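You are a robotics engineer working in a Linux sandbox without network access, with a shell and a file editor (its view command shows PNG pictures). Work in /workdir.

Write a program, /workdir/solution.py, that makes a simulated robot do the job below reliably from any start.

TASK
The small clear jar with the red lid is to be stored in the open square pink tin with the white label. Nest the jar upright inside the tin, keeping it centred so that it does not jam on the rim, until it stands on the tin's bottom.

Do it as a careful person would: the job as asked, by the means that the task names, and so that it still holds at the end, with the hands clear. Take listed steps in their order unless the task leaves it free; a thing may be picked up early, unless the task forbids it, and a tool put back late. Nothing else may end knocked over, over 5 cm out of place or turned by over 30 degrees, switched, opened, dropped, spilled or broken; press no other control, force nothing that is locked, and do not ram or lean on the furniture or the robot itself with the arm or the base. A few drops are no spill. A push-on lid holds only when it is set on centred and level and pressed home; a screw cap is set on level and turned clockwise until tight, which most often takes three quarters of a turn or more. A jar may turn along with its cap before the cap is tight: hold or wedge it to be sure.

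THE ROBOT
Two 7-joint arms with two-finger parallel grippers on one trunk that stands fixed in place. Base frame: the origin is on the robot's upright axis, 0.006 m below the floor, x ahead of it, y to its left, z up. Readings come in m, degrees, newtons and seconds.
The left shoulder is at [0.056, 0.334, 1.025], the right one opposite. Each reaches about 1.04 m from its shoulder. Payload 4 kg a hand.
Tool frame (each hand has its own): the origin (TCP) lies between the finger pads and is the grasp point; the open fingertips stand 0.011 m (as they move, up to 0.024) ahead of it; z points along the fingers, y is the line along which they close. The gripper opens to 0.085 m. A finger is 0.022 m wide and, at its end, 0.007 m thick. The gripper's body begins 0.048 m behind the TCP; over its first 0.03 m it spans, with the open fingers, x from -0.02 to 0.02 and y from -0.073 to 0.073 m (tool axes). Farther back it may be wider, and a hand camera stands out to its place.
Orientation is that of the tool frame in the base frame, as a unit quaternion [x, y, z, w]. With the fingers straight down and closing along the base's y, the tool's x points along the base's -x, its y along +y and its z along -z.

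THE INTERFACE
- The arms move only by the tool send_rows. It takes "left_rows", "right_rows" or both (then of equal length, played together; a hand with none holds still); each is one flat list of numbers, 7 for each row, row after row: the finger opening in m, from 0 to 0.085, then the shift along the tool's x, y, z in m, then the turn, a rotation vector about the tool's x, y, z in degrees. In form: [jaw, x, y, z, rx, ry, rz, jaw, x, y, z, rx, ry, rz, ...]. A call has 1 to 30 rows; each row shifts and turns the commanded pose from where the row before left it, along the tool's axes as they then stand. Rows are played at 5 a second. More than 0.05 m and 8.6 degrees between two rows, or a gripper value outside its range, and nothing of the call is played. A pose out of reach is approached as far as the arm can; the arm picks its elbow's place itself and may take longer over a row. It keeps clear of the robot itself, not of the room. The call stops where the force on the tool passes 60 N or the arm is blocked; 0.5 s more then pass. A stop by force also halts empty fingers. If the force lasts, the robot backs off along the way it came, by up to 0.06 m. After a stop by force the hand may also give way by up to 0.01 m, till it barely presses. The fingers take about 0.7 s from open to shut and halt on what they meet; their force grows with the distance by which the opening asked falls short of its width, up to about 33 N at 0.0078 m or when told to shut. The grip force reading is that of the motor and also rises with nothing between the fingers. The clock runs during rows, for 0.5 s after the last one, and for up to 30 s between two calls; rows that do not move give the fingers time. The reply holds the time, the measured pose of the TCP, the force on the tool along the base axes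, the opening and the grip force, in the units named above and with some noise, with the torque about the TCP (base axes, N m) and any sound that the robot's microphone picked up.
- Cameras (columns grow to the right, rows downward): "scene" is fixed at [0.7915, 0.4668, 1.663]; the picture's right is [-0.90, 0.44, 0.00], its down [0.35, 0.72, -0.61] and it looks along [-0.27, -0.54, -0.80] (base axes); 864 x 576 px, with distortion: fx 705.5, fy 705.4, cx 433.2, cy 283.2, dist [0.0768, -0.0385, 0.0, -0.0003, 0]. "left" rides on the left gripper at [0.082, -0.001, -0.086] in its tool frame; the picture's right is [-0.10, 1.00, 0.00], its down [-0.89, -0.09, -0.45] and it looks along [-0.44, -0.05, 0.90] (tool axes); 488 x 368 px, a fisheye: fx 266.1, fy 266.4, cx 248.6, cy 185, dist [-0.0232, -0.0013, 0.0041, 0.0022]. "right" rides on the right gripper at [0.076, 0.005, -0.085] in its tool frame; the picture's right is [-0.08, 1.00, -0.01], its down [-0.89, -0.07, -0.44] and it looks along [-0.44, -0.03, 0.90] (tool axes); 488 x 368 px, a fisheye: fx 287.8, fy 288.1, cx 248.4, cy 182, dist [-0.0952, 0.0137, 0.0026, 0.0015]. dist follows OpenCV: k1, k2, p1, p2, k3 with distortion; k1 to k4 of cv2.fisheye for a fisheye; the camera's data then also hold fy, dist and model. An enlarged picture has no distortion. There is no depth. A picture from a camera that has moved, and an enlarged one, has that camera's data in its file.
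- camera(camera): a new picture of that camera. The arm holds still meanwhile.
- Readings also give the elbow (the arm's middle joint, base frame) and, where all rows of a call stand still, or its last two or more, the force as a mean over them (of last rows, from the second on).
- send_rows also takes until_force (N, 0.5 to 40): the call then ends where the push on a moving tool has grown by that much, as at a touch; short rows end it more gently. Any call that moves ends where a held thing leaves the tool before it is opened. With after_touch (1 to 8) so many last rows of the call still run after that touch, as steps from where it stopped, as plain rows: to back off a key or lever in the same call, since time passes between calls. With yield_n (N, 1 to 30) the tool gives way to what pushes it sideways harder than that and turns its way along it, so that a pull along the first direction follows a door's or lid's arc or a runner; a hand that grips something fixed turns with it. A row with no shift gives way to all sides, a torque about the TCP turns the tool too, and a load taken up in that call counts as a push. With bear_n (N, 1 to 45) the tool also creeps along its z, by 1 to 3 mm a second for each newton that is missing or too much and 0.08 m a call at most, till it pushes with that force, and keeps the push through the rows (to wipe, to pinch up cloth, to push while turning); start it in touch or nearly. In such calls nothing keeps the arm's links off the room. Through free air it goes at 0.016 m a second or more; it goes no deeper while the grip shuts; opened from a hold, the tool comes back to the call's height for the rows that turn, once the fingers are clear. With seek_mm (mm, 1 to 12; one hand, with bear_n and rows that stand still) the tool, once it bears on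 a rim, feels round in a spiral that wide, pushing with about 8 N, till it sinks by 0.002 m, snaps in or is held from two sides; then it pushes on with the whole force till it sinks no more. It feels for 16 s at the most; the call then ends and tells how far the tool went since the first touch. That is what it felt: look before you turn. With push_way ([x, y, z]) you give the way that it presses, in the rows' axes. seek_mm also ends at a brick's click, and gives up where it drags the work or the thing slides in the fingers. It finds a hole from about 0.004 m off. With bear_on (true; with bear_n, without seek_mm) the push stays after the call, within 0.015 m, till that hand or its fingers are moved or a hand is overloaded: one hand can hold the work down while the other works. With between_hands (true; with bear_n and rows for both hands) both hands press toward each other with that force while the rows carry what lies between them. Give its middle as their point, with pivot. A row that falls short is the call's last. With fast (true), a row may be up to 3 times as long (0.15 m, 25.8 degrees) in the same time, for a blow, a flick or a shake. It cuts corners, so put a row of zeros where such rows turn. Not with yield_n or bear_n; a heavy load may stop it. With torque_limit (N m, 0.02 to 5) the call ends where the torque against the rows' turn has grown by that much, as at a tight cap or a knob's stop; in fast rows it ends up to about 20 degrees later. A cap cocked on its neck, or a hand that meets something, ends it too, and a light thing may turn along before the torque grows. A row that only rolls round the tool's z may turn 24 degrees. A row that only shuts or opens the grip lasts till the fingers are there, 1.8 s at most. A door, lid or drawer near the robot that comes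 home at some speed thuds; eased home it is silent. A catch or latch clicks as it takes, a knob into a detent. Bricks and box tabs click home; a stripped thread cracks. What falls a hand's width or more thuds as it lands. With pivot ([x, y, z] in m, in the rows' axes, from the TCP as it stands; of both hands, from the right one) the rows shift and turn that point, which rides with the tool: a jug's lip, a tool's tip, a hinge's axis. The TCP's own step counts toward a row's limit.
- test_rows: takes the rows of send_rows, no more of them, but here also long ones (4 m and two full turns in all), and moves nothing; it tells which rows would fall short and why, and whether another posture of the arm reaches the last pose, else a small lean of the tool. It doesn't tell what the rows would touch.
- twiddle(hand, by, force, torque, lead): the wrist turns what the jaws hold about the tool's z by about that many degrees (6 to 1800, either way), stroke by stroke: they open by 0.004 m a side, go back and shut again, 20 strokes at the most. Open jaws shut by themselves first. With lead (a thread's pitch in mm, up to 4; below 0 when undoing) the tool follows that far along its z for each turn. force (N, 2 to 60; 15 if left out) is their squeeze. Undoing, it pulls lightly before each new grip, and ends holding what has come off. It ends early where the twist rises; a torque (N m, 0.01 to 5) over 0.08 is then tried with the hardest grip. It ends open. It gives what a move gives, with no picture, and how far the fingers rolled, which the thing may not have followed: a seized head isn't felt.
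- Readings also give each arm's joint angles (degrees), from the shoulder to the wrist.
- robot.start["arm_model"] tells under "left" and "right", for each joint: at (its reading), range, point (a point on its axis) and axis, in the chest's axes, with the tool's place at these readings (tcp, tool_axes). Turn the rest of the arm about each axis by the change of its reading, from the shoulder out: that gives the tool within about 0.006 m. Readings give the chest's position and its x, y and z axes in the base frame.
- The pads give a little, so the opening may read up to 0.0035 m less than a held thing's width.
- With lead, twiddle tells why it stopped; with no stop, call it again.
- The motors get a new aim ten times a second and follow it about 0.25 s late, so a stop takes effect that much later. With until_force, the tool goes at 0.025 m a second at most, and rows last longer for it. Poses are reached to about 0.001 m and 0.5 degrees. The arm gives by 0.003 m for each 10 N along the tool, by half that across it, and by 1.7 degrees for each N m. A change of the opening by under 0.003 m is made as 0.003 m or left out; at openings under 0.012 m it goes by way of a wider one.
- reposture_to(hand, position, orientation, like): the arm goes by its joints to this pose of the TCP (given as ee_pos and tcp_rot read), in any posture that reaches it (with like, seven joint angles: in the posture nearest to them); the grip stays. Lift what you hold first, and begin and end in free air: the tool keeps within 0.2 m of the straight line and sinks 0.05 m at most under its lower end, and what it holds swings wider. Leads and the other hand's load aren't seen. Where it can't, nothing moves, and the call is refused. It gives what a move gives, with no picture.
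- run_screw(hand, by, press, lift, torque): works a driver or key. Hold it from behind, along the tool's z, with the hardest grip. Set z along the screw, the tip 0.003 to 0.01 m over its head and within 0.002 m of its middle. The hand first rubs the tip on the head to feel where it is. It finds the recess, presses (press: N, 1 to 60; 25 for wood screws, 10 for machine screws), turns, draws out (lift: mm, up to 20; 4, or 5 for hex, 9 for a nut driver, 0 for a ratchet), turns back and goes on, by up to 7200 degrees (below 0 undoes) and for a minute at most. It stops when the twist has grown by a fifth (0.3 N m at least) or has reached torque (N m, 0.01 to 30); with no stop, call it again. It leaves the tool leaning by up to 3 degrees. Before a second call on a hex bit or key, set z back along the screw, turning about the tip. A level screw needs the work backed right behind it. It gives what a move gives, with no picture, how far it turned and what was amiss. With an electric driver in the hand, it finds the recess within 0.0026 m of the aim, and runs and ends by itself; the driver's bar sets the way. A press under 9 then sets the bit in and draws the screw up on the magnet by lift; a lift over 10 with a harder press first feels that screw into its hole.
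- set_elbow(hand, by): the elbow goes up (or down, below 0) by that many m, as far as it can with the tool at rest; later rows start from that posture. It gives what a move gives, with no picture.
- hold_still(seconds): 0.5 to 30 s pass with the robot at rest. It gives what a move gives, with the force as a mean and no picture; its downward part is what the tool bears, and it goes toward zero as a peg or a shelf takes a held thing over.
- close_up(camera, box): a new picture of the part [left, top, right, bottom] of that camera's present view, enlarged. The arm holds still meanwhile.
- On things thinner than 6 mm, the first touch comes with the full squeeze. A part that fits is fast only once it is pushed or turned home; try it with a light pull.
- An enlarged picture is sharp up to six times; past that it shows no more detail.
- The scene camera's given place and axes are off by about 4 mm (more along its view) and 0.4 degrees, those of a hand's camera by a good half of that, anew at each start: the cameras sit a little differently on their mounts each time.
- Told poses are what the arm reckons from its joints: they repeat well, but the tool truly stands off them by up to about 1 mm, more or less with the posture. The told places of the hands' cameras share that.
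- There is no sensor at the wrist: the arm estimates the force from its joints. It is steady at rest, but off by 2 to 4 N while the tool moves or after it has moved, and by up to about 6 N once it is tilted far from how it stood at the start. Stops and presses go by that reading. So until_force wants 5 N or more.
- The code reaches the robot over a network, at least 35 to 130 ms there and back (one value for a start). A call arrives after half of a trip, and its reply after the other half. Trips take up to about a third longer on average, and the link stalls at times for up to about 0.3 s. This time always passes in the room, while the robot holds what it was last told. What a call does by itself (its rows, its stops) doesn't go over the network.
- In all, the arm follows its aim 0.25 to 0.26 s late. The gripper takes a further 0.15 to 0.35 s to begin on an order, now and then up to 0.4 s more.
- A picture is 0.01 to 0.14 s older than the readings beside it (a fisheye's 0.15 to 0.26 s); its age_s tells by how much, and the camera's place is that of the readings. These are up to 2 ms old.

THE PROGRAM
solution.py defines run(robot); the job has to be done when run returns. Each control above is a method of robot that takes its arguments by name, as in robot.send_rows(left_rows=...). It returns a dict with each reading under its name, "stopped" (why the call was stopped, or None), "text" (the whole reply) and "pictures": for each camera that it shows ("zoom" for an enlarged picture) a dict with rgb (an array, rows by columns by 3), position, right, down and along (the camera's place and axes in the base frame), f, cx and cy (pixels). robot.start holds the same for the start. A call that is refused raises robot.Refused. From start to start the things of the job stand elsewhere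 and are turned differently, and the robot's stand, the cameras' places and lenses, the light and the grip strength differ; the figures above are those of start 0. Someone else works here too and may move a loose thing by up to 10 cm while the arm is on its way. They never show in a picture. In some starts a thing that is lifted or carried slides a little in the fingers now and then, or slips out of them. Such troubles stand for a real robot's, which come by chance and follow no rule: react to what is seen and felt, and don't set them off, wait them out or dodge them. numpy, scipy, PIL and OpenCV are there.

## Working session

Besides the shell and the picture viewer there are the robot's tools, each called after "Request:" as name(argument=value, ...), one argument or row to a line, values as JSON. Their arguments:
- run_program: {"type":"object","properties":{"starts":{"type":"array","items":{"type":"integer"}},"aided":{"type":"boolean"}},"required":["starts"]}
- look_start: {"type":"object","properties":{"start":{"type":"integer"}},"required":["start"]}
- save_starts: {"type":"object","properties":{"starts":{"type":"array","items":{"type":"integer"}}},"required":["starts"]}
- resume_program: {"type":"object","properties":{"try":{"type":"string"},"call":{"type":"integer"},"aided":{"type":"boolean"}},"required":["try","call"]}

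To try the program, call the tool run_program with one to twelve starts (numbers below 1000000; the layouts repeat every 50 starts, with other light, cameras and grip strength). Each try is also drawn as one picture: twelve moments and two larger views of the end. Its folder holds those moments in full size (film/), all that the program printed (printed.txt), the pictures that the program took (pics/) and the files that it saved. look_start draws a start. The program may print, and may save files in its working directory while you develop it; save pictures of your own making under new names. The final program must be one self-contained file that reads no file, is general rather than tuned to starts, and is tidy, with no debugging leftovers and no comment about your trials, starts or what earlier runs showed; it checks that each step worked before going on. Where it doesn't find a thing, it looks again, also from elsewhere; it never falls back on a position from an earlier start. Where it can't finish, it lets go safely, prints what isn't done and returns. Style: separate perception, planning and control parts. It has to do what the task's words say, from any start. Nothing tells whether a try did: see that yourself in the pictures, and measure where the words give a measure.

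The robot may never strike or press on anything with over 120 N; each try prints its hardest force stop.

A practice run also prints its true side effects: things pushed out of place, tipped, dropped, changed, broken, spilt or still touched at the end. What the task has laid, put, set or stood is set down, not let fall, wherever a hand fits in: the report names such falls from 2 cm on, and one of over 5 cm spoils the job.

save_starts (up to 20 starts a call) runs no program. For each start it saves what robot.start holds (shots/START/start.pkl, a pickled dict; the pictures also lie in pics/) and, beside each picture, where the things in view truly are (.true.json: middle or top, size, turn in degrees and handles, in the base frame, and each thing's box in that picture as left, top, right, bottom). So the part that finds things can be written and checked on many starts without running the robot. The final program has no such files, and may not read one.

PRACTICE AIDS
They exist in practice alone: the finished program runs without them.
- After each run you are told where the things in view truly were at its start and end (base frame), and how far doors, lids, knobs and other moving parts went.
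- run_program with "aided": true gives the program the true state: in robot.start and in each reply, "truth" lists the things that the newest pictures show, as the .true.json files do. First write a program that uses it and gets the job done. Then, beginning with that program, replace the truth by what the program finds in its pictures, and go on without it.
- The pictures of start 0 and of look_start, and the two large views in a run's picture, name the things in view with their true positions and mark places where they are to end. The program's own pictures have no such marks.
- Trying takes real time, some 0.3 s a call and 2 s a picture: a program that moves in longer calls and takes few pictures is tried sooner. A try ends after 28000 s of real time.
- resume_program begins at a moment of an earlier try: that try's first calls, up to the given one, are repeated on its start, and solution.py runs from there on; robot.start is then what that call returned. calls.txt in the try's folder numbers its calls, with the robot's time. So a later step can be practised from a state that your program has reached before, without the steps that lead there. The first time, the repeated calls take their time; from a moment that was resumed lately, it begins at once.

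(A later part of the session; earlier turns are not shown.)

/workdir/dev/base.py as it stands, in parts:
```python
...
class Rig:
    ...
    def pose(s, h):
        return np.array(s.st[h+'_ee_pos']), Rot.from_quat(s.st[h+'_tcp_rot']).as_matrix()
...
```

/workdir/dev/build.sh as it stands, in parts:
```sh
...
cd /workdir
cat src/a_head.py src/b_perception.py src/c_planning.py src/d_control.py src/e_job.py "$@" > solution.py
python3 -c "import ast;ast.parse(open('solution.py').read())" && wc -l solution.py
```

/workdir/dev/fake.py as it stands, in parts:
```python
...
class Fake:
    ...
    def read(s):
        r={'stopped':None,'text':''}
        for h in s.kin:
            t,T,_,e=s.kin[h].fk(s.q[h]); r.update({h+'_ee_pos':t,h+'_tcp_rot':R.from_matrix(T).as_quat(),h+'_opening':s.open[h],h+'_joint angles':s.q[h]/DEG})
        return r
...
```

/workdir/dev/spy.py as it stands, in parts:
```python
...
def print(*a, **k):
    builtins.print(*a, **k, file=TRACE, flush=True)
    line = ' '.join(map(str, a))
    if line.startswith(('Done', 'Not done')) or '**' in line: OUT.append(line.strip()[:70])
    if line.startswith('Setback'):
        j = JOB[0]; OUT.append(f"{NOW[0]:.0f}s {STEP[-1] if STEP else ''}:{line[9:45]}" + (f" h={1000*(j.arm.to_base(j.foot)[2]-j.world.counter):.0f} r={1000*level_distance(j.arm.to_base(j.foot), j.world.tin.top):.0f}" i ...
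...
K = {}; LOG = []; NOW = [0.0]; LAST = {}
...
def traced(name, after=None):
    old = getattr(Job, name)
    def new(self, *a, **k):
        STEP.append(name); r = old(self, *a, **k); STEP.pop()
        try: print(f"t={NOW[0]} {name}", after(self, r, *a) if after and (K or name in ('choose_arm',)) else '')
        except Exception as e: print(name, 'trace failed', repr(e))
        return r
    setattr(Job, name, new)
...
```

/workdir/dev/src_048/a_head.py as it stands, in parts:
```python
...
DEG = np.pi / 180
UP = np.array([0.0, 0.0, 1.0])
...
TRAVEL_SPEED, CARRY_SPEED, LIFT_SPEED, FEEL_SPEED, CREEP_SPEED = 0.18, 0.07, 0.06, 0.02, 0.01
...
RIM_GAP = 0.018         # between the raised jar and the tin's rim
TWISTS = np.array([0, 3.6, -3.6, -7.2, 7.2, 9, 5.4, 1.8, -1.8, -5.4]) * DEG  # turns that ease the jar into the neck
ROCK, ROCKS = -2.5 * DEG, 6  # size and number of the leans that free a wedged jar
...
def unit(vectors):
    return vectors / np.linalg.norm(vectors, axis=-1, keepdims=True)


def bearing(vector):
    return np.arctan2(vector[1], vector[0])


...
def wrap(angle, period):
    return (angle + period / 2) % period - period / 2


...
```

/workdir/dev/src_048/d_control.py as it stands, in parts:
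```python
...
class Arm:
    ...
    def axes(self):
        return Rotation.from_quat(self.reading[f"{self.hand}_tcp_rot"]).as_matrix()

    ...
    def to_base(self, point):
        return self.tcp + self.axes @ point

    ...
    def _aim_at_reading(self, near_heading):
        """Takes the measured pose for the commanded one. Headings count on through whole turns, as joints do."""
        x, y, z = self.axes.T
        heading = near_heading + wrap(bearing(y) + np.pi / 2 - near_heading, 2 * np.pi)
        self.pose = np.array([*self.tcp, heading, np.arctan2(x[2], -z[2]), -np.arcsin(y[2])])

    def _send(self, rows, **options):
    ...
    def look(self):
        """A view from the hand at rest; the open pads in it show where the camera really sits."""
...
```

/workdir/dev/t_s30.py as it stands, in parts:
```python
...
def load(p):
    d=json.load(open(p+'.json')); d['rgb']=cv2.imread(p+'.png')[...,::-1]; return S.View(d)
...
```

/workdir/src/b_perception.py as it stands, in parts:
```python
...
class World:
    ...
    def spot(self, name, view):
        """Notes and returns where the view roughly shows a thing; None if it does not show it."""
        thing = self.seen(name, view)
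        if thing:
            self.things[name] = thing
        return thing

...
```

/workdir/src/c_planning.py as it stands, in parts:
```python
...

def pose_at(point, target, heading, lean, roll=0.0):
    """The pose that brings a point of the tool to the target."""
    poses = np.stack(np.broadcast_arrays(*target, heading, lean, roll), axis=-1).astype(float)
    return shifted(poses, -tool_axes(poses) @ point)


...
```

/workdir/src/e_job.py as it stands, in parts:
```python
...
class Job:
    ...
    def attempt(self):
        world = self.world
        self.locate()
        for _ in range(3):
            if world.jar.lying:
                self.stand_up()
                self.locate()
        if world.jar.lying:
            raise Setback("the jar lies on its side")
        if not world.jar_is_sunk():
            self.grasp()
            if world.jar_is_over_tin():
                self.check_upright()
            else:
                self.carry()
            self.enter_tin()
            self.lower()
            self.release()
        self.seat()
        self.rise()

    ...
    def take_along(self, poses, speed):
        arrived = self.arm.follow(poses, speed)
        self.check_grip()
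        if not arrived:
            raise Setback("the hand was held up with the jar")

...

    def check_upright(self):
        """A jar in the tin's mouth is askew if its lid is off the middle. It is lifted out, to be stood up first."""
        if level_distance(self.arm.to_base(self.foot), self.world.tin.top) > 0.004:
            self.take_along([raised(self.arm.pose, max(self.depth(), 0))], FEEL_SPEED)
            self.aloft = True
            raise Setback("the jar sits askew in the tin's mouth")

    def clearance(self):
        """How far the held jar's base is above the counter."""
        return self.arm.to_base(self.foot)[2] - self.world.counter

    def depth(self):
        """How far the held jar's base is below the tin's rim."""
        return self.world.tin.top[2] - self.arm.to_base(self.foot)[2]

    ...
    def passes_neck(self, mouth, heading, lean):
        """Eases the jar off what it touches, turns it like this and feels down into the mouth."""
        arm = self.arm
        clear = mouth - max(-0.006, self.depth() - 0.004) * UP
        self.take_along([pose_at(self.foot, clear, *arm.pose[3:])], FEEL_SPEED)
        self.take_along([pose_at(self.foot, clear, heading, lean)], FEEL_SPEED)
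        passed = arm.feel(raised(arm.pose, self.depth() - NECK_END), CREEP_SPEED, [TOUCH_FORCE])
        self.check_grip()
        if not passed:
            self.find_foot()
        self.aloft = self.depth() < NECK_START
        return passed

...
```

View /workdir/runs/051_start372/film.png

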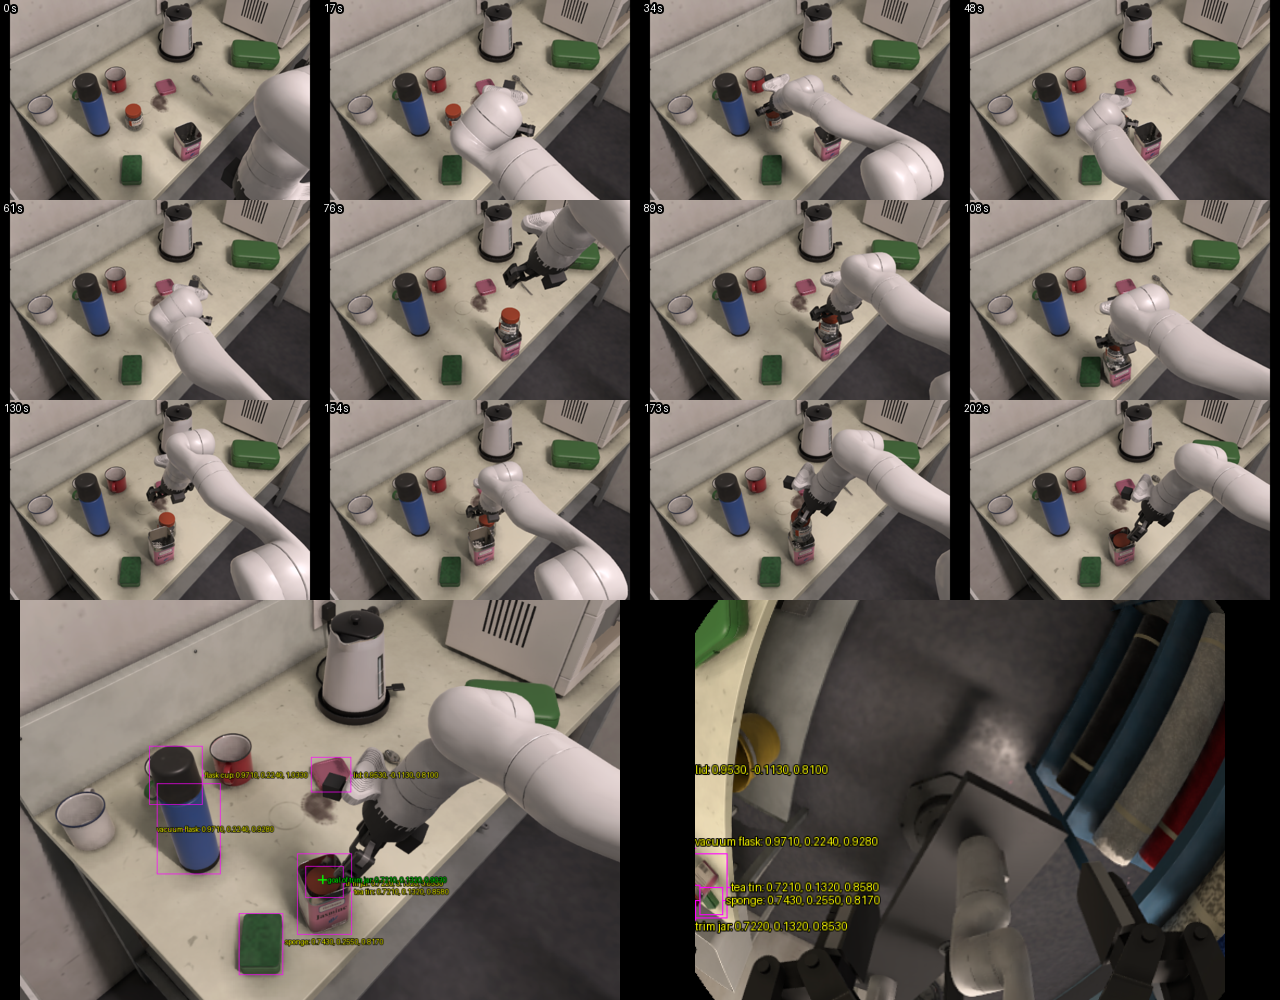

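```bash
cd /workdir && cat dev/ed.py && python3 - <<'E'
import re
p='src/e_job.py'; s=open(p).read()
a=s.index('    def check_upright(self):'); b=s.index('    def clearance(self):')
s=s[:a]+'''    def straighten(self):
        """A jar taken in the tin's mouth is askew if its lid is off the middle. It is turned upright on the spot."""
        arm, tin = self.arm, self.world.tin
        askew = (arm.to_base(self.foot) - tin.top) * [1, 1, 0]
        if np.linalg.norm(askew) > 0.004:
            up = unit(askew + ASKEW_LEVER * UP) @ arm.axes
            lid, self.jar_axis = self.foot - self.jar_axis, -np.linalg.norm(self.jar_axis) * up
            self.foot = lid + self.jar_axis
            clear = tin.top - (self.depth() - 0.006) * UP
            self.take_along([pose_at(self.foot, clear, arm.pose[3], *lean_and_roll(up))], CREEP_SPEED)

'''+s[b:]
s=s.replace('self.check_upright()','self.straighten()')
s=s.replace("pose_at(self.foot, clear, heading, lean)]","pose_at(self.foot, clear, heading, lean, arm.pose[5])]")
open(p,'w').write(s)
p='src/c_planning.py'; s=open(p).read()
s=s.replace('''def pose_at(point, target''','''def lean_and_roll(up):
    """The angles at which this unit vector in tool axes points straight up."""
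    return np.arctan2(up[0], -up[2]), -np.arcsin(up[1])


def pose_at(point, target''')
open(p,'w').write(s)
p='src/d_control.py'; s=open(p).read()
old='''        x, y, z = self.axes.T
        heading = near_heading + wrap(bearing(y) + np.pi / 2 - near_heading, 2 * np.pi)
        self.pose = np.array([*self.tcp, heading, np.arctan2(x[2], -z[2]), -np.arcsin(y[2])])
'''
new='''        heading = near_heading + wrap(bearing(self.axes[:, 1]) + np.pi / 2 - near_heading, 2 * np.pi)
        self.pose = np.array([*self.tcp, heading, *lean_and_roll(UP @ self.axes)])
'''
assert old in s
open(p,'w').write(s.replace(old,new))
p='src/a_head.py'; s=open(p).read()
old='TWISTS = '
s=s.replace(old,"ASKEW_LEVER = 0.068     # how far below its lid a jar askew in the tin's mouth crosses the tin's axis\n"+old)
open(p,'w').write(s)
E
cat >> dev/perch.py <<'E'
def st(j, r):
    j.arm.look(); OUT.append(f"STRAIGHT tilt {K['trim jar']['tilt']} roll {j.arm.pose[5]/DEG:.1f}"); return f"tilt {K['trim jar']['tilt']} depth {1000*j.depth():.1f} pose {j.arm.pose[3:]/DEG} F={j.arm.reading[j.arm.hand+'_contact_force']}"
traced('straighten', st)
E
sh dev/build.sh dev/spy.py dev/perch.py
```

```text
def sub(p,a,b):
    s=open(p).read(); assert s.count(a)==1,(p,a,s.count(a)); open(p,'w').write(s.replace(a,b))
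def between(p,a,b,new):
    s=open(p).read(); i=s.index(a); j=s.index(b,i+1) if b else len(s); open(p,'w').write(s[:i]+new+s[j:])
H,P,L,C,J=[f'/workdir/src/{f}.py' for f in 'a_head b_perception c_planning d_control e_job'.split()]
1490 solution.py
```

Request:
run_program(
  starts=[369,357,372,301,303,305,307,309,311,313,315,317],
  aided=true,
)

```text
start 369: the program ran to its end; ended at 140 s after 135 calls; force stops 0; side effects: none; picture: runs/052_start369/film.png
truly, at the start (base frame, m): trim jar middle [0.684, 0.16, 0.841], turned -85.0 degrees; tea tin middle [0.802, -0.133, 0.85], turned 145.0 degrees
truly, at the end (base frame, m): trim jar middle [0.801, -0.13, 0.845], turned -118.0 degrees; tea tin middle [0.801, -0.13, 0.85], turned 143.0 degrees; sponge middle [0.733, 0.044, 0.81]; lid middle [0.9, -0.276, 0.803], turned -36.0 degrees; flask cup middle [0.873, 0.12, 1.026], turned -26.0 degrees; vacuum flask middle [0.873, 0.12, 0.92], turned -26.0 degrees; teaspoon middle [0.748, -0.399, 0.801], turned -31.0 degrees; enamel mug middle [1.137, -0.193, 0.834], turned 67.0 degrees; enamel mug middle [1.15, -0.062, 0.834], turned 34.0 degrees
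truly, parts that move: kettle lid turns from 0 (shut) to 82 (open) degrees: -0 at the start, -0 to -0 on the way, -0 at the end
69s enter_tin:PERCHED. h=108 r=1 | STRAIGHT tilt 1 roll 0.0 | Done: the jar stands upright on the tin's bottom.

start 357: the program ran to its end; ended at 288 s after 232 calls; force stops 0; side effects: none; picture: runs/052_start357/film.png
truly, at the start (base frame, m): trim jar middle [0.769, 0.286, 0.849], turned 171.0 degrees; tea tin middle [0.824, 0.062, 0.858], turned 170.0 degrees
truly, at the end (base frame, m): trim jar middle [0.818, 0.049, 0.853], turned -162.0 degrees; tea tin middle [0.818, 0.049, 0.858], turned 171.0 degrees; flask cup middle [0.846, 0.205, 1.034], turned 0.0 degrees; vacuum flask middle [0.846, 0.205, 0.928], turned 0.0 degrees; sponge middle [0.7, 0.183, 0.818]; lid middle [0.913, -0.164, 0.811], turned -31.0 degrees; enamel mug middle [1.054, 0.011, 0.842], turned 130.0 degrees; teaspoon middle [0.821, -0.269, 0.809], turned 50.0 degrees; enamel mug middle [1.132, 0.163, 0.842], turned 80.0 degrees
63s carry:the hand was held up with the jar. h=46 r=125 | 158s enter_tin:PERCHED. h=107 r=2 | ** t=215.4 vacuum flask moved [5. 3. 2.] since t=212.9 | ** t=215.4 flask cup moved [9. 5. 1.] since t=212.9 | ** t=218.9 vacuum flask moved [3. 3. 0.] since t=216.6 | ** t=218.9 flask cup moved [5. 5. 0.] since t=216.6 | ** t=226.4 vacuum flask moved [-8. -5. -2.] since t=223.5 | ** t=226.4 flask cup moved [-14.  -9.  -1.] since t=223.5 | STRAIGHT tilt 2 roll 7.0 | ** t=279.6 tea tin moved [-2. -4. -1.] since t=278.0 | ** t=281.5 tea tin moved [-2. -9.  0.] since t=279.6 | Done: the jar stands upright on the tin's bottom.

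start 372: the program ran to its end; ended at 301 s after 296 calls; force stops 0; side effects: none; picture: runs/052_start372/film.png
truly, at the start (base frame, m): trim jar middle [0.892, 0.114, 0.849], turned -107.0 degrees; tea tin middle [0.675, 0.055, 0.858], turned -107.0 degrees
truly, at the end (base frame, m): trim jar middle [0.675, 0.045, 0.853], turned -153.0 degrees; tea tin middle [0.675, 0.045, 0.858], turned -107.0 degrees; sponge middle [0.745, 0.248, 0.817]; lid middle [0.953, -0.113, 0.81], turned -23.0 degrees; flask cup middle [0.971, 0.224, 1.033], turned -27.0 degrees; teaspoon middle [0.851, -0.241, 0.808], turned -12.0 degrees; vacuum flask middle [0.971, 0.224, 0.928], turned -27.0 degrees
60s enter_tin:PERCHED. h=108 r=0 | ** t=91.2 tea tin moved [-1. -5.  5.] since t=89.3 | STRAIGHT tilt 2 roll -4.0 | ** t=93.4 tea tin moved [ 1. -4. -5.] since t=92.2 | 144s enter_tin:the jar catches on the tin's rim. h=113 r=1 | 189s grasp:the lid is not where it belongs at t | Done: the jar stands upright on the tin's bottom.

start 301: the program ran to its end; ended at 344 s after 300 calls; force stops 0; side effects: jar tipped; picture: runs/052_start301/film.png
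truly, at the start (base frame, m): trim jar middle [0.813, -0.038, 0.838], turned 128.0 degrees; tea tin middle [0.656, -0.146, 0.847], turned -29.0 degrees
truly, at the end (base frame, m): trim jar middle [0.639, -0.15, 0.931], turned 112.0 degrees; tea tin middle [0.658, -0.145, 0.847], turned -29.0 degrees
truly, parts that move: kettle lid turns from 0 (shut) to 82 (open) degrees: -0 at the start, -0 to -0 on the way, -0 at the end; kettle switch turns from 0 (shut) to 14 (open) degrees: 0 at the start, 0 to 0 on the way, 0 at the end
82s enter_tin:PERCHED. h=107 r=1 | 106s measure:the tin is not where it seemed to be | 144s survey:no tin is to be seen. | 183s survey:no tin is to be seen. | 223s survey:no tin is to be seen. | 263s survey:no tin is to be seen. | 302s survey:no tin is to be seen. | 340s survey:no tin is to be seen. | Not done: the jar does not stand in the tin, as no tin is to be seen.

start 303: the program ran to its end; ended at 75 s after 69 calls; force stops 0; side effects: none; picture: runs/052_start303/film.png
truly, at the start (base frame, m): trim jar middle [0.692, 0.193, 0.85], turned -54.0 degrees; tea tin middle [0.852, 0.003, 0.859], turned -101.0 degrees
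truly, at the end (base frame, m): trim jar middle [0.851, 0.003, 0.854], turned -57.0 degrees; tea tin middle [0.851, 0.003, 0.859], turned -101.0 degrees; sponge middle [0.697, 0.021, 0.819]; lid middle [0.936, -0.221, 0.812], turned 52.0 degrees; flask cup middle [0.965, 0.213, 1.035], turned 36.0 degrees; vacuum flask middle [0.965, 0.213, 0.929], turned 36.0 degrees; enamel mug middle [1.075, 0.009, 0.843], turned 10.0 degrees; enamel mug middle [1.061, -0.173, 0.843], turned 105.0 degrees; teaspoon middle [0.702, -0.329, 0.81], turned 18.0 degrees; enamel mug middle [1.099, 0.162, 0.843], turned 9.0 degrees
Done: the jar stands upright on the tin's bottom.

start 305: the program ran to its end; ended at 385 s after 352 calls; force stops 0; side effects: none; picture: runs/052_start305/film.png
truly, at the start (base frame, m): trim jar middle [0.4, 0.223, 0.849], turned 122.0 degrees; tea tin middle [0.438, -0.202, 0.858], turned 95.0 degrees; flask cup middle [0.506, 0.147, 1.034], turned -14.0 degrees; vacuum flask middle [0.506, 0.147, 0.928], turned -14.0 degrees; sponge middle [0.351, 0.061, 0.818]; lid middle [0.552, -0.19, 0.811], turned -55.0 degrees
truly, at the end (base frame, m): trim jar middle [0.438, -0.204, 0.853], turned 158.0 degrees; tea tin middle [0.438, -0.204, 0.858], turned 95.0 degrees; lid middle [0.552, -0.19, 0.811], turned -55.0 degrees; teaspoon middle [0.368, -0.348, 0.809], turned -26.0 degrees; sponge middle [0.351, 0.061, 0.818]; flask cup middle [0.506, 0.147, 1.034], turned -14.0 degrees; vacuum flask middle [0.506, 0.147, 0.928], turned -14.0 degrees; enamel mug middle [0.702, -0.196, 0.842], turned 141.0 degrees; kettle lid middle [0.679, -0.417, 1.016], turned to -0.0 degrees (shut 0.0, open 82.0); lunch box lid middle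 [0.447, -0.609, 0.869], turned to -0.0 degrees (shut 0.0, open 105.0); kettle middle [0.689, -0.443, 0.916], turned -69.0 degrees; kettle base middle [0.677, -0.413, 0.813], turned -69.0 degrees; enamel mug middle [0.778, -0.037, 0.842], turned 8.0 degrees; kettle switch middle [0.607, -0.5, 0.84], turned to 0.0 degrees (shut 0.0, open 14.0); lunch box middle [0.449, -0.608, 0.823], turned -56.0 degrees
truly, parts that move: lunch box lid turns from 0 (shut) to 105 (open) degrees: -0 at the start, -0 to -0 on the way, -0 at the end; kettle lid turns from 0 (shut) to 82 (open) degrees: -0 at the start, -0 to -0 on the way, -0 at the end; kettle switch turns from 0 (shut) to 14 (open) degrees: 0 at the start, 0 to 0 on the way, 0 at the end
** t=36.7 trim jar moved [-8. -1.  0.] since t=34.2 | ** t=37.8 trim jar moved [-85.  -6.   0.] since t=36.7 | 68s carry:the jar is not in the fingers. h=44 r=344 | 127s carry:the jar is not in the fingers. h=47 r=135 | 199s enter_tin:PERCHED. h=108 r=1 | STRAIGHT tilt 7 roll -3.9 | 287s enter_tin:the jar catches on the tin's rim. h=105 r=1 | Done: the jar stands upright on the tin's bottom.

start 307: the program ran to its end; ended at 489 s after 342 calls; force stops 0; side effects: jar tipped; picture: runs/052_start307/film.png
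truly, at the start (base frame, m): trim jar middle [0.769, 0.286, 0.849], turned 171.0 degrees; tea tin middle [0.824, 0.062, 0.858], turned 170.0 degrees
truly, at the end (base frame, m): trim jar middle [0.813, 0.077, 0.944], turned 136.0 degrees; tea tin middle [0.824, 0.062, 0.858], turned 170.0 degrees
truly, parts that move: kettle lid turns from 0 (shut) to 82 (open) degrees: -0 at the start, -0 to -0 on the way, -0 at the end; lunch box lid turns from 0 (shut) to 105 (open) degrees: -0 at the start, -0 to -0 on the way, -0 at the end
70s enter_tin:PERCHED. h=107 r=1 | 95s measure:the tin is not where it seemed to be | 151s measure:the tin is not where it seemed to be | 214s survey:no tin is to be seen. | 282s survey:no tin is to be seen. | 349s survey:no tin is to be seen. | 419s survey:no tin is to be seen. | 485s survey:no tin is to be seen. | Not done: the jar does not stand in the tin, as no tin is to be seen.

start 309: the program ran to its end; ended at 257 s after 261 calls; force stops 0; side effects: none; picture: runs/052_start309/film.png
truly, at the start (base frame, m): trim jar middle [0.679, 0.316, 0.843], turned -173.0 degrees; tea tin middle [0.715, -0.132, 0.852], turned 144.0 degrees
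truly, at the end (base frame, m): trim jar middle [0.704, -0.118, 0.847], turned 137.0 degrees; tea tin middle [0.704, -0.117, 0.852], turned 146.0 degrees; teaspoon middle [0.82, -0.237, 0.803], turned 55.0 degrees; lid middle [0.931, -0.119, 0.805], turned -30.0 degrees; sponge middle [0.711, 0.149, 0.812]
truly, parts that move: kettle lid turns from 0 (shut) to 82 (open) degrees: -0 at the start, -0 to -0 on the way, -0 at the end; lunch box lid turns from 0 (shut) to 105 (open) degrees: -0 at the start, -0 to -0 on the way, -0 at the end; kettle switch turns from 0 (shut) to 14 (open) degrees: 0 at the start, 0 to 0 on the way, 0 at the end
67s enter_tin:PERCHED. h=107 r=1 | ** t=97.3 tea tin moved [-6. 11. 11.] since t=95.1 | STRAIGHT tilt 12 roll 10.9 | ** t=100.8 tea tin moved [ -2.   3. -11.] since t=99.5 | 146s enter_tin:the jar catches on the tin's rim. h=116 r=1 | 190s grasp:the lid is not where it belongs at t | Done: the jar stands upright on the tin's bottom.

start 311: the program ran to its end; ended at 252 s after 228 calls; force stops 0; side effects: none; picture: runs/052_start311/film.png
truly, at the start (base frame, m): trim jar middle [0.768, 0.194, 0.845], turned -149.0 degrees; tea tin middle [0.751, -0.095, 0.854], turned -60.0 degrees
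truly, at the end (base frame, m): trim jar middle [0.751, -0.093, 0.849], turned 161.0 degrees; tea tin middle [0.751, -0.094, 0.854], turned -64.0 degrees; sponge middle [0.731, 0.074, 0.814]; flask cup middle [0.93, 0.081, 1.03], turned -2.0 degrees; vacuum flask middle [0.93, 0.081, 0.924], turned -2.0 degrees; teaspoon middle [0.759, -0.332, 0.805], turned 51.0 degrees; lid middle [0.888, -0.262, 0.807], turned 31.0 degrees; enamel mug middle [1.092, -0.019, 0.838], turned 46.0 degrees; enamel mug middle [1.067, 0.144, 0.838], turned -19.0 degrees
** t=35.3 trim jar moved [-29.  -6.   0.] since t=32.5 | 36s grasp:the lid is not where it belongs at t | 76s carry:the jar is not in the fingers. h=44 r=276 | 143s enter_tin:PERCHED. h=107 r=1 | STRAIGHT tilt 0 roll 0.0 | Done: the jar stands upright on the tin's bottom.

start 313: the program ran to its end; ended at 79 s after 63 calls; force stops 0; side effects: none; picture: runs/052_start313/film.png
truly, at the start (base frame, m): trim jar middle [0.837, 0.178, 0.854], turned 168.0 degrees; tea tin middle [0.721, -0.06, 0.863], turned -129.0 degrees
truly, at the end (base frame, m): trim jar middle [0.722, -0.06, 0.858], turned -173.0 degrees; tea tin middle [0.722, -0.06, 0.863], turned -128.0 degrees; sponge middle [0.743, 0.074, 0.822]; teaspoon middle [0.694, -0.344, 0.813], turned -50.0 degrees; lid middle [0.918, -0.245, 0.815], turned 50.0 degrees; flask cup middle [0.964, 0.15, 1.038], turned -65.0 degrees; vacuum flask middle [0.964, 0.15, 0.933], turned -65.0 degrees
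Done: the jar stands upright on the tin's bottom.

start 315: the program ran to its end; ended at 393 s after 299 calls; force stops 0; side effects: jar tipped; picture: runs/052_start315/film.png
truly, at the start (base frame, m): trim jar middle [0.526, 0.116, 0.84], turned 44.0 degrees; tea tin middle [0.815, -0.111, 0.849], turned -101.0 degrees; flask cup middle [0.666, 0.346, 1.025], turned 25.0 degrees
truly, at the end (base frame, m): trim jar middle [0.8, -0.12, 0.934], turned 22.0 degrees; tea tin middle [0.816, -0.11, 0.849], turned -102.0 degrees; flask cup middle [0.666, 0.346, 1.025], turned 25.0 degrees
truly, parts that move: kettle lid turns from 0 (shut) to 82 (open) degrees: -0 at the start, -0 to -0 on the way, -0 at the end; kettle switch turns from 0 (shut) to 14 (open) degrees: 0 at the start, 0 to 0 on the way, 0 at the end
70s enter_tin:PERCHED. h=107 r=0 | 85s measure:the jar is not where it seemed to be | 119s measure:the tin is not where it seemed to be | 168s survey:no tin is to be seen. | 223s survey:no tin is to be seen. | 279s survey:no tin is to be seen. | 334s survey:no tin is to be seen. | 389s survey:no tin is to be seen. | Not done: the jar does not stand in the tin, as no tin is to be seen.

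start 317: the program ran to its end; ended at 78 s after 63 calls; force stops 0; side effects: none; picture: runs/052_start317/film.png
truly, at the start (base frame, m): trim jar middle [0.725, 0.254, 0.84], turned 151.0 degrees; tea tin middle [0.833, -0.033, 0.849], turned -179.0 degrees
truly, at the end (base frame, m): trim jar middle [0.833, -0.033, 0.844], turned 157.0 degrees; tea tin middle [0.833, -0.033, 0.849], turned -177.0 degrees; teaspoon middle [0.879, -0.198, 0.799], turned -17.0 degrees; lid middle [0.972, -0.127, 0.801], turned -25.0 degrees; sponge middle [0.795, 0.154, 0.809]; flask cup middle [0.971, 0.242, 1.024], turned -53.0 degrees; vacuum flask middle [0.971, 0.242, 0.919], turned -53.0 degrees; kettle lid middle [1.133, -0.362, 1.007], turned to -0.0 degrees (shut 0.0, open 82.0)
truly, parts that move: lunch box lid turns from 0 (shut) to 105 (open) degrees: -0 at the start, -0 to -0 on the way, -0 at the end; kettle lid turns from 0 (shut) to 82 (open) degrees: -0 at the start, -0 to -0 on the way, -0 at the end
Done: the jar stands upright on the tin's bottom.
```

```bash
cd /workdir && cat runs/052_start357/trace.txt | cut -c1-200 | grep -v "fit jar\|fit tin"; for s in 372 305 309; do echo == $s; grep -A14 "release" runs/052_start$s/trace.txt | cut -c1-200 | grep -B14 -A3 "straighten" | head -30; done
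```

```text
t=2.9 survey jar err [  3.2 -17.7  28. ] s=1.0000 tilt 0 tin err [ 6.5  7.5 -2. ] s=1.0000 yaw -2.0 flask [85. 20.] None
      re-aim, tracking error [ 0.  -0.5 -0.3] q=[ 14.5  -2.4  13.4  81.5   0.7 100.6  -1. ]
t=22.5 draw_in left [ 14.5  -2.4  13.4  81.5   0.7 100.6  -1. ] 0
t=22.5 choose_arm left cost 1.6 park -55
t=31.7 measure tin err [-0.6  0.2 -0.4] s=1.0038 yaw 1.4 cam 0.77 [-4.4  1.6  3.1]
t=41.5 measure jar err [-0.3 -0.   0.6] s=0.9955 tilt 0 cam 0.77 [-4.4  1.6  3.1]
t=52.2 grasp 
   t=62.2 F=[-1.4, -0.8, -1.1] o=0.0568 left hand out of reach, approached as far as the arm can: row 23 (row 23: joint 7 at its end (1 is at the shoulder)
      re-aim, tracking error [-24.5 -33.2  -0. ] q=[  67.9   77.8  102.5   70.7   94.6  -67.2 -175.4]
Setback: the hand was held up with the jar.
   t=64.5 F=[-1.5, -0.3, -1.0] o=0.0568 left hand out of reach, approached as far as the arm can: row 2 (row 2: joint 7 at its end (1 is at the shoulder)
      re-aim, tracking error [-0.7  0.  -7.9] q=[  67.2   79.5  107.5   69.9   91.3  -71.6 -175.7]
   t=70.6 F=[-0.5, -2.5, -1.2] o=0.0568 stopped in row 17 (left hand): force
   t=72.0 F=[-2.4, -0.5, -1.0] o=0.0568 stopped in row 3 (left hand): force
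      felt at depth 111.4 true 113 off [-96.9 -80. ] jar-hand [ 1. -0.] tin-est [ 0.6 -0.2] tilt 0 0 relyaw 0 tinyaw 170.0 head 0.6 lean 38.8
t=77.1 release 
   t=78.0 F=[-0.3, -0.4, 0.7] o=0.0853 left hand out of reach, approached as far as the arm can: row 1 (row 1: joint 7 at its end (1 is at the shoulder)
      re-aim, tracking error [ -0.6  -0.4 -47.3] q=[  67.8   77.5  104.7   70.    94.   -69.2 -175.1]
t=83.0 survey jar err [-0.4 -2.1  1. ] s=0.9955 tilt 0 tin err [ 6.4  7.2 -0.4] s=1.0038 yaw -2.0 flask [84.2 20. ] [0.846, 0.204, 1.034]
      re-aim, tracking error [-0.2 -0.3  0. ] q=[  4.7  -2.2   5.6  81.3   0.2 101.    0.9]
t=92.9 draw_in right [  4.7  -2.2   5.6  81.3   0.2 101.    0.9] 0
t=92.9 choose_arm right cost 0.5 park 55
t=101.4 measure tin err [ 1.3  0.2 -0.2] s=1.0088 yaw 0.6 cam 0.82 [-1.6  0.2 -3.1]
t=108.9 measure jar err [ 0.6 -0.5  1.6] s=0.9955 tilt 0 cam 0.82 [-1.6  0.2 -3.1]
t=119.7 grasp 
t=127.7 find_foot off [0.1 0.3 0.8] lean 42 o=0.0571 g=35.3 q=[6.8, 47.6, -24.2, 72.9, 8.9, 21.7, 14.7]
t=132.1 carry 
t=133.6 find_foot off [0.2 0.5 0.8] lean 42 o=0.0571 g=35.6 q=[18.7, 54.5, -18.5, 39.4, 10.0, 45.7, 7.3]
   t=138.9 F=[-1.0, -3.9, -3.8] o=0.0571 stopped in row 11 (right hand): force
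      felt at depth 3.1 true 7 off [0. 0.] jar-hand [-0.7  0.7] tin-est [-0.3  0. ] tilt 0 0 relyaw 9 tinyaw 171.0 head 35.5 lean 42.4
t=140.3 find_foot off [ 0.4 -0.1  1. ] lean 42 o=0.0571 g=35.3 q=[18.3, 54.5, -18.2, 43.9, 10.1, 40.9, 7.0]
   t=144.2 F=[-1.0, -3.3, -1.9] o=0.0571 stopped in row 6 (right hand): force
      felt at depth 3.8 true 6 off [0. 0.] jar-hand [-0.9 -0.5] tin-est [-1.1  0.7] tilt 0 0 relyaw 12 tinyaw 171.0 head 38.9 lean 42.2
t=145.6 find_foot off [-0.4  0.2  0.8] lean 42 o=0.0571 g=35.8 q=[16.8, 55.6, -21.0, 41.8, 9.1, 43.5, 12.1]
   t=150.5 F=[-0.7, -0.3, -0.7] o=0.0571 stopped in row 7 (right hand): force
      felt at depth 3.8 true 6 off [0. 0.] jar-hand [ 0.6 -0.4] tin-est [-2.   1.1] tilt 1 0 relyaw 6 tinyaw 170.0 head 32.0 lean 41.7
t=151.8 find_foot off [0.1 0.3 0.7] lean 42 o=0.0571 g=35.3 q=[20.8, 54.2, -14.7, 43.3, 11.0, 41.9, 1.6]
   t=156.5 F=[-2.3, -1.9, -0.6] o=0.0571 stopped in row 6 (right hand): force
      felt at depth 3.6 true 5 off [0. 0.] jar-hand [-0.4 -0.2] tin-est [-2.1  0.9] tilt 1 0 relyaw 3 tinyaw 170.0 head 28.5 lean 41.8
t=157.8 find_foot off [0.1 0.2 0.9] lean 42 o=0.0571 g=35.8 q=[22.9, 53.5, -11.5, 44.3, 11.9, 41.1, -3.6]
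Setback: PERCHED.
   t=159.7 F=[-1.5, -1.9, -0.1] o=0.0571 stopped in row 4 (right hand): force
   t=161.2 F=[-1.1, -2.2, 0.8] o=0.0571 stopped in row 4 (right hand): force
      felt at depth 4.1 true 6 off [ 0.9 -0.5] jar-hand [-1.1 -0.4] tin-est [-3.   1.4] tilt 2 0 relyaw 3 tinyaw 170.0 head 28.7 lean 41.9
t=166.5 release 
t=170.3 survey jar err [  45.4  123.2 -169. ] s=0.9955 tilt 9 tin err [ 6.3  7.2 -0.2] s=1.0088 yaw -2.0 flask [84.2 20.8] [0.846, 0.204, 1.034]
      re-aim, tracking error [254.    0.2   0. ] q=[ 16.   -1.9  15.3 105.3   2.8  21.5  -2.6]
      re-aim, tracking error [-254.1    0.     0.3] q=[ -1.2  -1.8  -1.3  80.9   0.  101.    0. ]
t=197.9 draw_in left [ -1.2  -1.8  -1.3  80.9   0.  101.    0. ] -0
t=197.9 choose_arm left cost 105.3 park -55
t=202.7 fit FAILED
t=206.0 fit FAILED
t=209.4 fit FAILED
   ** t=215.4 vacuum flask moved [5. 3. 2.] since t=212.9
   ** t=215.4 flask cup moved [9. 5. 1.] since t=212.9
t=216.6 fit FAILED
   ** t=218.9 vacuum flask moved [3. 3. 0.] since t=216.6
   ** t=218.9 flask cup moved [5. 5. 0.] since t=216.6
t=220.1 fit FAILED
t=223.5 fit FAILED
   ** t=226.4 vacuum flask moved [-8. -5. -2.] since t=223.5
   ** t=226.4 flask cup moved [-14.  -9.  -1.] since t=223.5
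t=227.6 measure tin err [ 0.4 -0.7 -1.3] s=1.0230 yaw 0.9 cam 0.77 [-4.4  1.6  3.1]
t=241.7 measure jar err [ 4.   4.1 -7.1] s=0.9978 tilt 9 cam 0.77 [-4.4  1.6  3.1]
t=253.2 grasp 
t=255.2 straighten tilt 2 depth 0.4 pose [-12.7  43.    7. ] F=[-0.7, -1.0, -1.2]
t=257.6 find_foot off [ 1.  -0.8 -0.1] lean 39 o=0.058 g=35.4 q=[36.1, 46.5, 26.4, 61.7, -10.6, 32.8, -2.6]
   t=262.7 F=[0.5, -2.3, 1.2] o=0.058 stopped in row 10 (left hand): force
      felt at depth 4.7 true 7 off [ 1.2 -0.8] jar-hand [-1.  1.] tin-est [-1.   2.6] tilt 1 0 relyaw 5 tinyaw 169.0 head -12.7 lean 43.6
t=264.0 find_foot off [ 0.9 -0.7 -0.4] lean 39 o=0.058 g=34.7 q=[36.5, 46.5, 26.4, 62.8, -10.3, 31.7, -2.8]
t=271.3 enter_tin depth 26.5 offdiag -42
   t=276.8 F=[-0.6, -0.4, -0.1] o=0.058 stopped in row 6 (left hand): force
      felt at depth 71.1 true 73 off [0. 0.] jar-hand [0.5 1.6] tin-est [-1.5  0.5] tilt 1 1 relyaw 10 tinyaw 167.0 head -9.2 lean 42.8
t=276.8 lower depth 71.0 FALL 36
   ** t=279.6 tea tin moved [-2. -4. -1.] since t=278.0
   ** t=281.5 tea tin moved [-2. -9.  0.] since t=279.6
t=283.1 release 
t=285.7 seat over nested 2.2
Done: the jar stands upright on the tin's bottom.
== 372
t=68.4 release 
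t=72.1 survey jar err [ 0.8 -3.5  0.2] s=0.9988 tilt 7 tin err [ 0.3 -0.6 -0.9] s=1.0052 yaw 0.1 flask [96.2 22.4] [0.971, 0.224, 1.033]
t=75.8 fit jar err [ 1.4 -3.9 -2.1] s=0.9988 tilt 7
t=79.1 fit jar err [ 2.2 -4.6 -3.6] s=0.9988 tilt 7
t=79.1 measure jar err [ 1.9 -4.4 -5.1] s=1.0081 tilt 7 cam 0.74 [-5.6 -3.   1. ]
t=83.2 fit jar err [ 1.7 -4.2 -4.9] s=1.0081 tilt 7
t=86.5 fit jar err [ 1.6 -4.3 -4.6] s=1.0081 tilt 7
t=89.3 grasp 
   ** t=91.2 tea tin moved [-1. -5.  5.] since t=89.3
t=91.2 straighten tilt 2 depth 2.6 pose [-24.8  29.8  -4. ] F=[0.0, 0.3, -3.9]
   ** t=93.4 tea tin moved [ 1. -4. -5.] since t=92.2
t=93.4 fit jar err [-0.6  0.1 -2. ] s=1.0081 tilt 1
t=93.4 find_foot off [0.6 0.6 1.2] lean 24 o=0.0576 g=37.7 q=[13.1, 33.0, -14.9, 76.9, 6.2, 41.2, -3.4]
== 305
t=163.6 measure jar err [-0.1  0.7  0.1] s=0.9970 tilt 0 cam 0.75 [ 0.6  0.6 -0.8]
t=167.6 fit jar err [-0.1  0.6  0.6] s=0.9970 tilt 0
t=172.0 fit jar err [-0.1  0.4  0.2] s=0.9970 tilt 0
t=176.2 grasp 
t=185.9 fit jar err [0.3 0.4 0.9] s=0.9970 tilt 0
--
t=207.4 release 
t=211.0 survey jar err [  4.  -10.7  -6.6] s=0.9970 tilt 0 tin err [ 7.2 -1.9 -0.1] s=0.9991 yaw 1.0 flask [51.4 16. ] [0.506, 0.147, 1.034]
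t=214.3 fit jar err [0.4 1.7 1. ] s=0.9970 tilt 0
t=217.7 fit jar err [0.  1.2 0.9] s=0.9970 tilt 0
t=217.7 measure jar err [0.1 1.3 0.8] s=0.9980 tilt 0 cam 0.75 [ 0.6  0.6 -0.8]
t=221.6 fit jar err [0.  1.3 0.4] s=0.9980 tilt 0
t=224.9 fit jar err [-0.1  1.2  0.6] s=0.9980 tilt 0
t=227.7 grasp 
t=229.5 straighten tilt 7 depth -1.0 pose [-54.9  18.5  -3.9] F=[0.1, -2.4, -3.7]
t=231.8 fit jar err [ 4.3 -0.2 -4. ] s=0.9980 tilt 7
t=231.8 find_foot off [-1.2  0.8 -0. ] lean 24 o=0.0569 g=41.8 q=[43.0, 38.0, -17.8, 63.6, 8.4, 61.4, -3.8]
   t=236.6 F=[-0.2, -1.6, -3.2] o=0.0569 stopped in row 11 (left hand): force
== 309
t=74.8 release 
t=78.3 survey jar err [-2.1 -2.4  0.8] s=0.9946 tilt 7 tin err [ -4.  -13.9  -1.2] s=0.9985 yaw -6.0 flask [92.2 24.8] [0.925, 0.239, 1.028]
t=81.8 fit jar err [-6.9 -1.4 -4.8] s=0.9946 tilt 7
t=85.1 fit jar err [-4.7 -0.9 -4.1] s=0.9946 tilt 7
t=85.1 measure jar err [-5.2 -1.  -4.7] s=0.9970 tilt 7 cam 0.77 [-0.6  1.7  6.1]
t=89.0 fit jar err [-4.7 -1.  -5.1] s=0.9970 tilt 7
t=92.3 fit jar err [-4.6 -0.8 -5.8] s=0.9970 tilt 7
t=95.1 grasp 
   ** t=97.3 tea tin moved [-6. 11. 11.] since t=95.1
t=97.3 straighten tilt 12 depth -1.6 pose [17.3 22.6 10.9] F=[-3.3, 0.7, -8.1]
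t=99.5 fit jar err [-1.  -7.6 -9.4] s=0.9970 tilt 12
t=99.5 find_foot off [ 0.9 -1.1  0.9] lean 24 o=0.057 g=27.5 q=[10.3, 37.4, 0.8, 66.0, -16.1, 56.2, 12.1]
   ** t=100.8 tea tin moved [ -2.   3. -11.] since t=99.5
```

```bash
cd /workdir && for r in $(ls runs | cut -d_ -f1 | sort -u | tail -32); do n=$(ls -d runs/${r}_* | wc -l); echo "$r n=$n: $(cat runs/${r}_*/printed.txt | tr '|' '\n' | grep 'not in the fingers' | sed 's/.*s \([a-z_]*\):the jar is not in the fingers./\1/' | tr '\n' ';' | cut -c1-400)"; done
```

```text
020 n=12: carry h=45 r=384 ;carry h=44 r=104 ;carry h=43 r=121 ;carry h=45 r=104 ;carry h=45 r=98 ;
021 n=8: carry h=45 r=117 ;carry h=43 r=181 ;
022 n=8: carry h=45 r=133 ;carry h=45 r=198 ;carry h=44 r=204 ;carry h=46 r=155 ;
023 n=8: carry h=44 r=456 ;carry h=44 r=226 ;
024 n=12: carry h=45 r=141 ;carry h=130 r=100 ;carry h=45 r=368 ;carry h=46 r=286 ;
025 n=12: carry h=44 r=265 ;carry h=45 r=342 ;carry h=44 r=334 ;carry h=44 r=101 ;carry h=45 r=418 ;
026 n=12: carry h=44 r=233 ;lower h=45 r=2 ;carry h=45 r=341 ;carry h=45 r=192 ;carry h=46 r=100 ;carry h=45 r=219 ;carry h=45 r=346 ;carry h=45 r=190 ;carry h=46 r=148 ;
027 n=12: carry h=45 r=307 ;carry h=45 r=368 ;carry h=45 r=289 ;carry h=45 r=223 ;carry h=45 r=350 ;carry h=44 r=231 ;carry h=45 r=230 ;carry h=45 r=116 ;
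028 n=6: carry h=45 r=94 ;carry h=45 r=96 ;carry h=45 r=96 ;carry h=46 r=92 ;carry h=44 r=99 ;
029 n=8: carry h=46 r=256 ;carry h=44 r=276 ;take_hold h=33 r=416 ;take_hold h=34 r=416 ;take_hold h=35 r=407 ;take_hold h=34 r=402 ;
030 n=12: stand_up h=92 r=185 ;stand_up h=80 r=163 ;stand_up h=85 r=132 ;
031 n=1: 
032 n=1: 
033 n=12: carry h=46 r=109 ;carry h=46 r=99 ;carry h=45 r=102 ;carry h=44 r=107 ;
034 n=12: carry h=44 r=386 ;carry h=120 r=98 ;carry h=44 r=152 ;carry h=45 r=146 ;carry h=43 r=123 ;carry h=45 r=359 ;carry h=46 r=169 ;
035 n=12: Setback: the jar is not in the fingers.;
036 n=2: 
037 n=1: 
039 n=1: 
040 n=1: 
041 n=1: 
042 n=1: 
043 n=1: 
044 n=1: 
045 n=1: 
046 n=4: carry h=45 r=300 ;carry h=45 r=381 ;carry h=44 r=241 ;carry h=44 r=276 ;
047 n=6: carry h=46 r=180 ;carry h=46 r=184 ;carry h=103 r=92 ;carry h=44 r=130 ;carry h=46 r=194 ;
048 n=10: carry h=45 r=303 ;carry h=44 r=265 ;carry h=45 r=347 ;carry h=46 r=219 ;carry h=45 r=144 ;
049 n=1: stand_up h=76 r=202 ;carry h=45 r=203 ;
050 n=1: 
051 n=4: 
052 n=12: carry h=44 r=344 ;carry h=47 r=135 ;carry h=44 r=276 ;
```

```bash
cd /workdir && cat dev/lib.py | head -30; python3 - <<'E'
import sys,pickle,numpy as np
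sys.path.insert(0,'dev')
np.set_printoptions(precision=3,suppress=True,linewidth=200)
src=''.join(open(f'src/{f}.py').read() for f in 'a_head b_perception c_planning d_control e_job'.split())
import types; m=types.ModuleType('m'); sys.modules['m']=m; exec(src,m.__dict__)
L=pickle.load(open('runs/052_start357/log.pkl','rb'))
for i,(n,k,rep,st,K) in enumerate(L):
    if 195<st['t']<245 and n=='camera':
        print(i,n,k,st['t'],st['left_ee_pos'],st['left_joint angles'],st['left_elbow'],K['vacuum flask']['centre'])
        R=m.Rotation.from_quat(st['left_tcp_rot']).as_matrix(); print('    head',(m.bearing(R[:,1])+np.pi/2)/m.DEG, np.array(m.lean_and_roll(m.UP@R))/m.DEG)
E
ls runs/052_start357/film
```

```text
import pickle,glob,sys,numpy as np,types,cv2
np.set_printoptions(precision=1,suppress=True,linewidth=200)
src=''.join(open(f'/workdir/src/{f}.py').read() for f in 'a_head b_perception c_planning d_control e_job'.split())
S=types.ModuleType('S'); sys.modules['S']=S; exec(src,S.__dict__)
def mont(ims,cols,w,h,path):
    t=[cv2.resize(i,(w,h),interpolation=cv2.INTER_AREA) for i in ims]
    t+=[np.zeros((h,w,3),np.uint8)]*(-len(t)%cols)
    cv2.imwrite(path,np.vstack([np.hstack(t[i:i+cols]) for i in range(0,len(t),cols)]))
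55 camera {'camera': 'left'} 202.7 [0.7638, 0.1322, 1.1146] [2.4, 41.4, -14.8, 44.0, -8.0, 67.1, 33.9] [0.337, 0.324, 1.3421] [0.846, 0.204, 0.928]
    head -43.83524313649548 [33.27   0.114]
56 camera {'camera': 'scene'} 202.7 [0.7638, 0.1322, 1.1146] [2.4, 41.4, -14.8, 44.0, -8.0, 67.1, 33.9] [0.337, 0.324, 1.3421] [0.846, 0.204, 0.928]
    head -43.83524313649548 [33.27   0.114]
58 camera {'camera': 'left'} 206.0 [0.7639, 0.1312, 1.1142] [2.5, 41.4, -14.8, 43.9, -7.9, 67.2, 33.8] [0.3369, 0.3228, 1.3409] [0.846, 0.204, 0.928]
    head -43.83524313649548 [33.27   0.114]
59 camera {'camera': 'scene'} 206.0 [0.7639, 0.1312, 1.1142] [2.5, 41.4, -14.8, 43.9, -7.9, 67.2, 33.8] [0.3369, 0.3228, 1.3409] [0.846, 0.204, 0.928]
    head -43.83524313649548 [33.27   0.114]
61 camera {'camera': 'left'} 209.4 [0.7639, 0.1312, 1.1142] [2.5, 41.4, -14.8, 43.9, -7.9, 67.2, 33.8] [0.3369, 0.3228, 1.3409] [0.846, 0.204, 0.928]
    head -43.83524313649548 [33.27   0.114]
62 camera {'camera': 'scene'} 209.4 [0.7639, 0.1312, 1.1142] [2.5, 41.4, -14.8, 43.9, -7.9, 67.2, 33.8] [0.3369, 0.3228, 1.3409] [0.846, 0.204, 0.928]
    head -43.83524313649548 [33.27   0.114]
64 camera {'camera': 'left'} 212.9 [0.7581, 0.1662, 1.0981] [-11.6, 40.9, -25.6, 55.7, -17.2, 58.4, 55.2] [0.3271, 0.391, 1.3451] [0.846, 0.204, 0.928]
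    head -53.652444342470595 [42.186 -0.073]
66 camera {'camera': 'left'} 216.6 [0.7806, 0.1217, 0.9799] [-8.0, 49.0, -26.0, 62.9, -16.8, 43.0, 59.0] [0.372, 0.3802, 1.3028] [0.851, 0.207, 0.93]
    head -54.130384893075515 [42.184  0.111]
67 camera {'camera': 'scene'} 216.6 [0.7806, 0.1217, 0.9799] [-8.0, 49.0, -26.0, 62.9, -16.8, 43.0, 59.0] [0.372, 0.3802, 1.3028] [0.851, 0.207, 0.93]
    head -54.130384893075515 [42.184  0.111]
69 camera {'camera': 'left'} 220.1 [0.7855, 0.1256, 0.9796] [-7.9, 49.5, -25.7, 61.8, -16.6, 43.4, 58.6] [0.3741, 0.3801, 1.3] [0.854, 0.21, 0.93]
    head -53.759341826165596 [42.156  0.078]
70 camera {'camera': 'scene'} 220.1 [0.7855, 0.1256, 0.9796] [-7.9, 49.5, -25.7, 61.8, -16.6, 43.4, 58.6] [0.3741, 0.3801, 1.3] [0.854, 0.21, 0.93]
    head -53.759341826165596 [42.156  0.078]
72 camera {'camera': 'left'} 223.5 [0.7855, 0.1256, 0.9796] [-7.9, 49.5, -25.6, 61.9, -16.6, 43.4, 58.6] [0.3741, 0.3801, 1.3] [0.854, 0.21, 0.93]
    head -53.722642752675675 [42.107  0.173]
73 camera {'camera': 'scene'} 223.5 [0.7855, 0.1256, 0.9796] [-7.9, 49.5, -25.6, 61.9, -16.6, 43.4, 58.6] [0.3741, 0.3801, 1.3] [0.854, 0.21, 0.93]
    head -53.722642752675675 [42.107  0.173]
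75 camera {'camera': 'left'} 227.6 [0.7621, 0.1126, 0.9679] [-7.7, 41.9, -28.6, 89.0, -25.8, 5.9, 52.1] [0.3359, 0.3739, 1.3402] [0.846, 0.205, 0.928]
    head -33.706032725607315 [51.181 -0.108]
77 camera {'camera': 'left'} 232.8 [0.774, 0.2578, 1.0959] [-4.1, 33.9, 1.8, 65.0, -34.7, 51.8, 54.5] [0.2941, 0.3521, 1.3739] [0.846, 0.205, 0.928]
    head -34.60539804391899 [42.051 -0.171]
78 camera {'camera': 'left'} 237.2 [0.7244, 0.0972, 1.1912] [32.2, 28.3, 21.4, 56.4, -9.4, 57.7, -1.2] [0.233, 0.228, 1.3938] [0.846, 0.205, 0.928]
    head -13.369469251225038 [39.196 -0.238]
80 camera {'camera': 'left'} 241.7 [0.8272, 0.0713, 1.0622] [27.3, 46.2, 18.7, 47.4, -12.9, 49.0, -1.1] [0.3339, 0.1949, 1.3148] [0.846, 0.205, 0.928]
    head -12.85607890087176 [39.042 -0.193]
00_0s.png
01_26s.png
02_44s.png
03_71s.png
04_96s.png
05_116s.png
06_140s.png
07_165s.png
08_203s.png
09_217s.png
10_236s.png
11_288s.png
```

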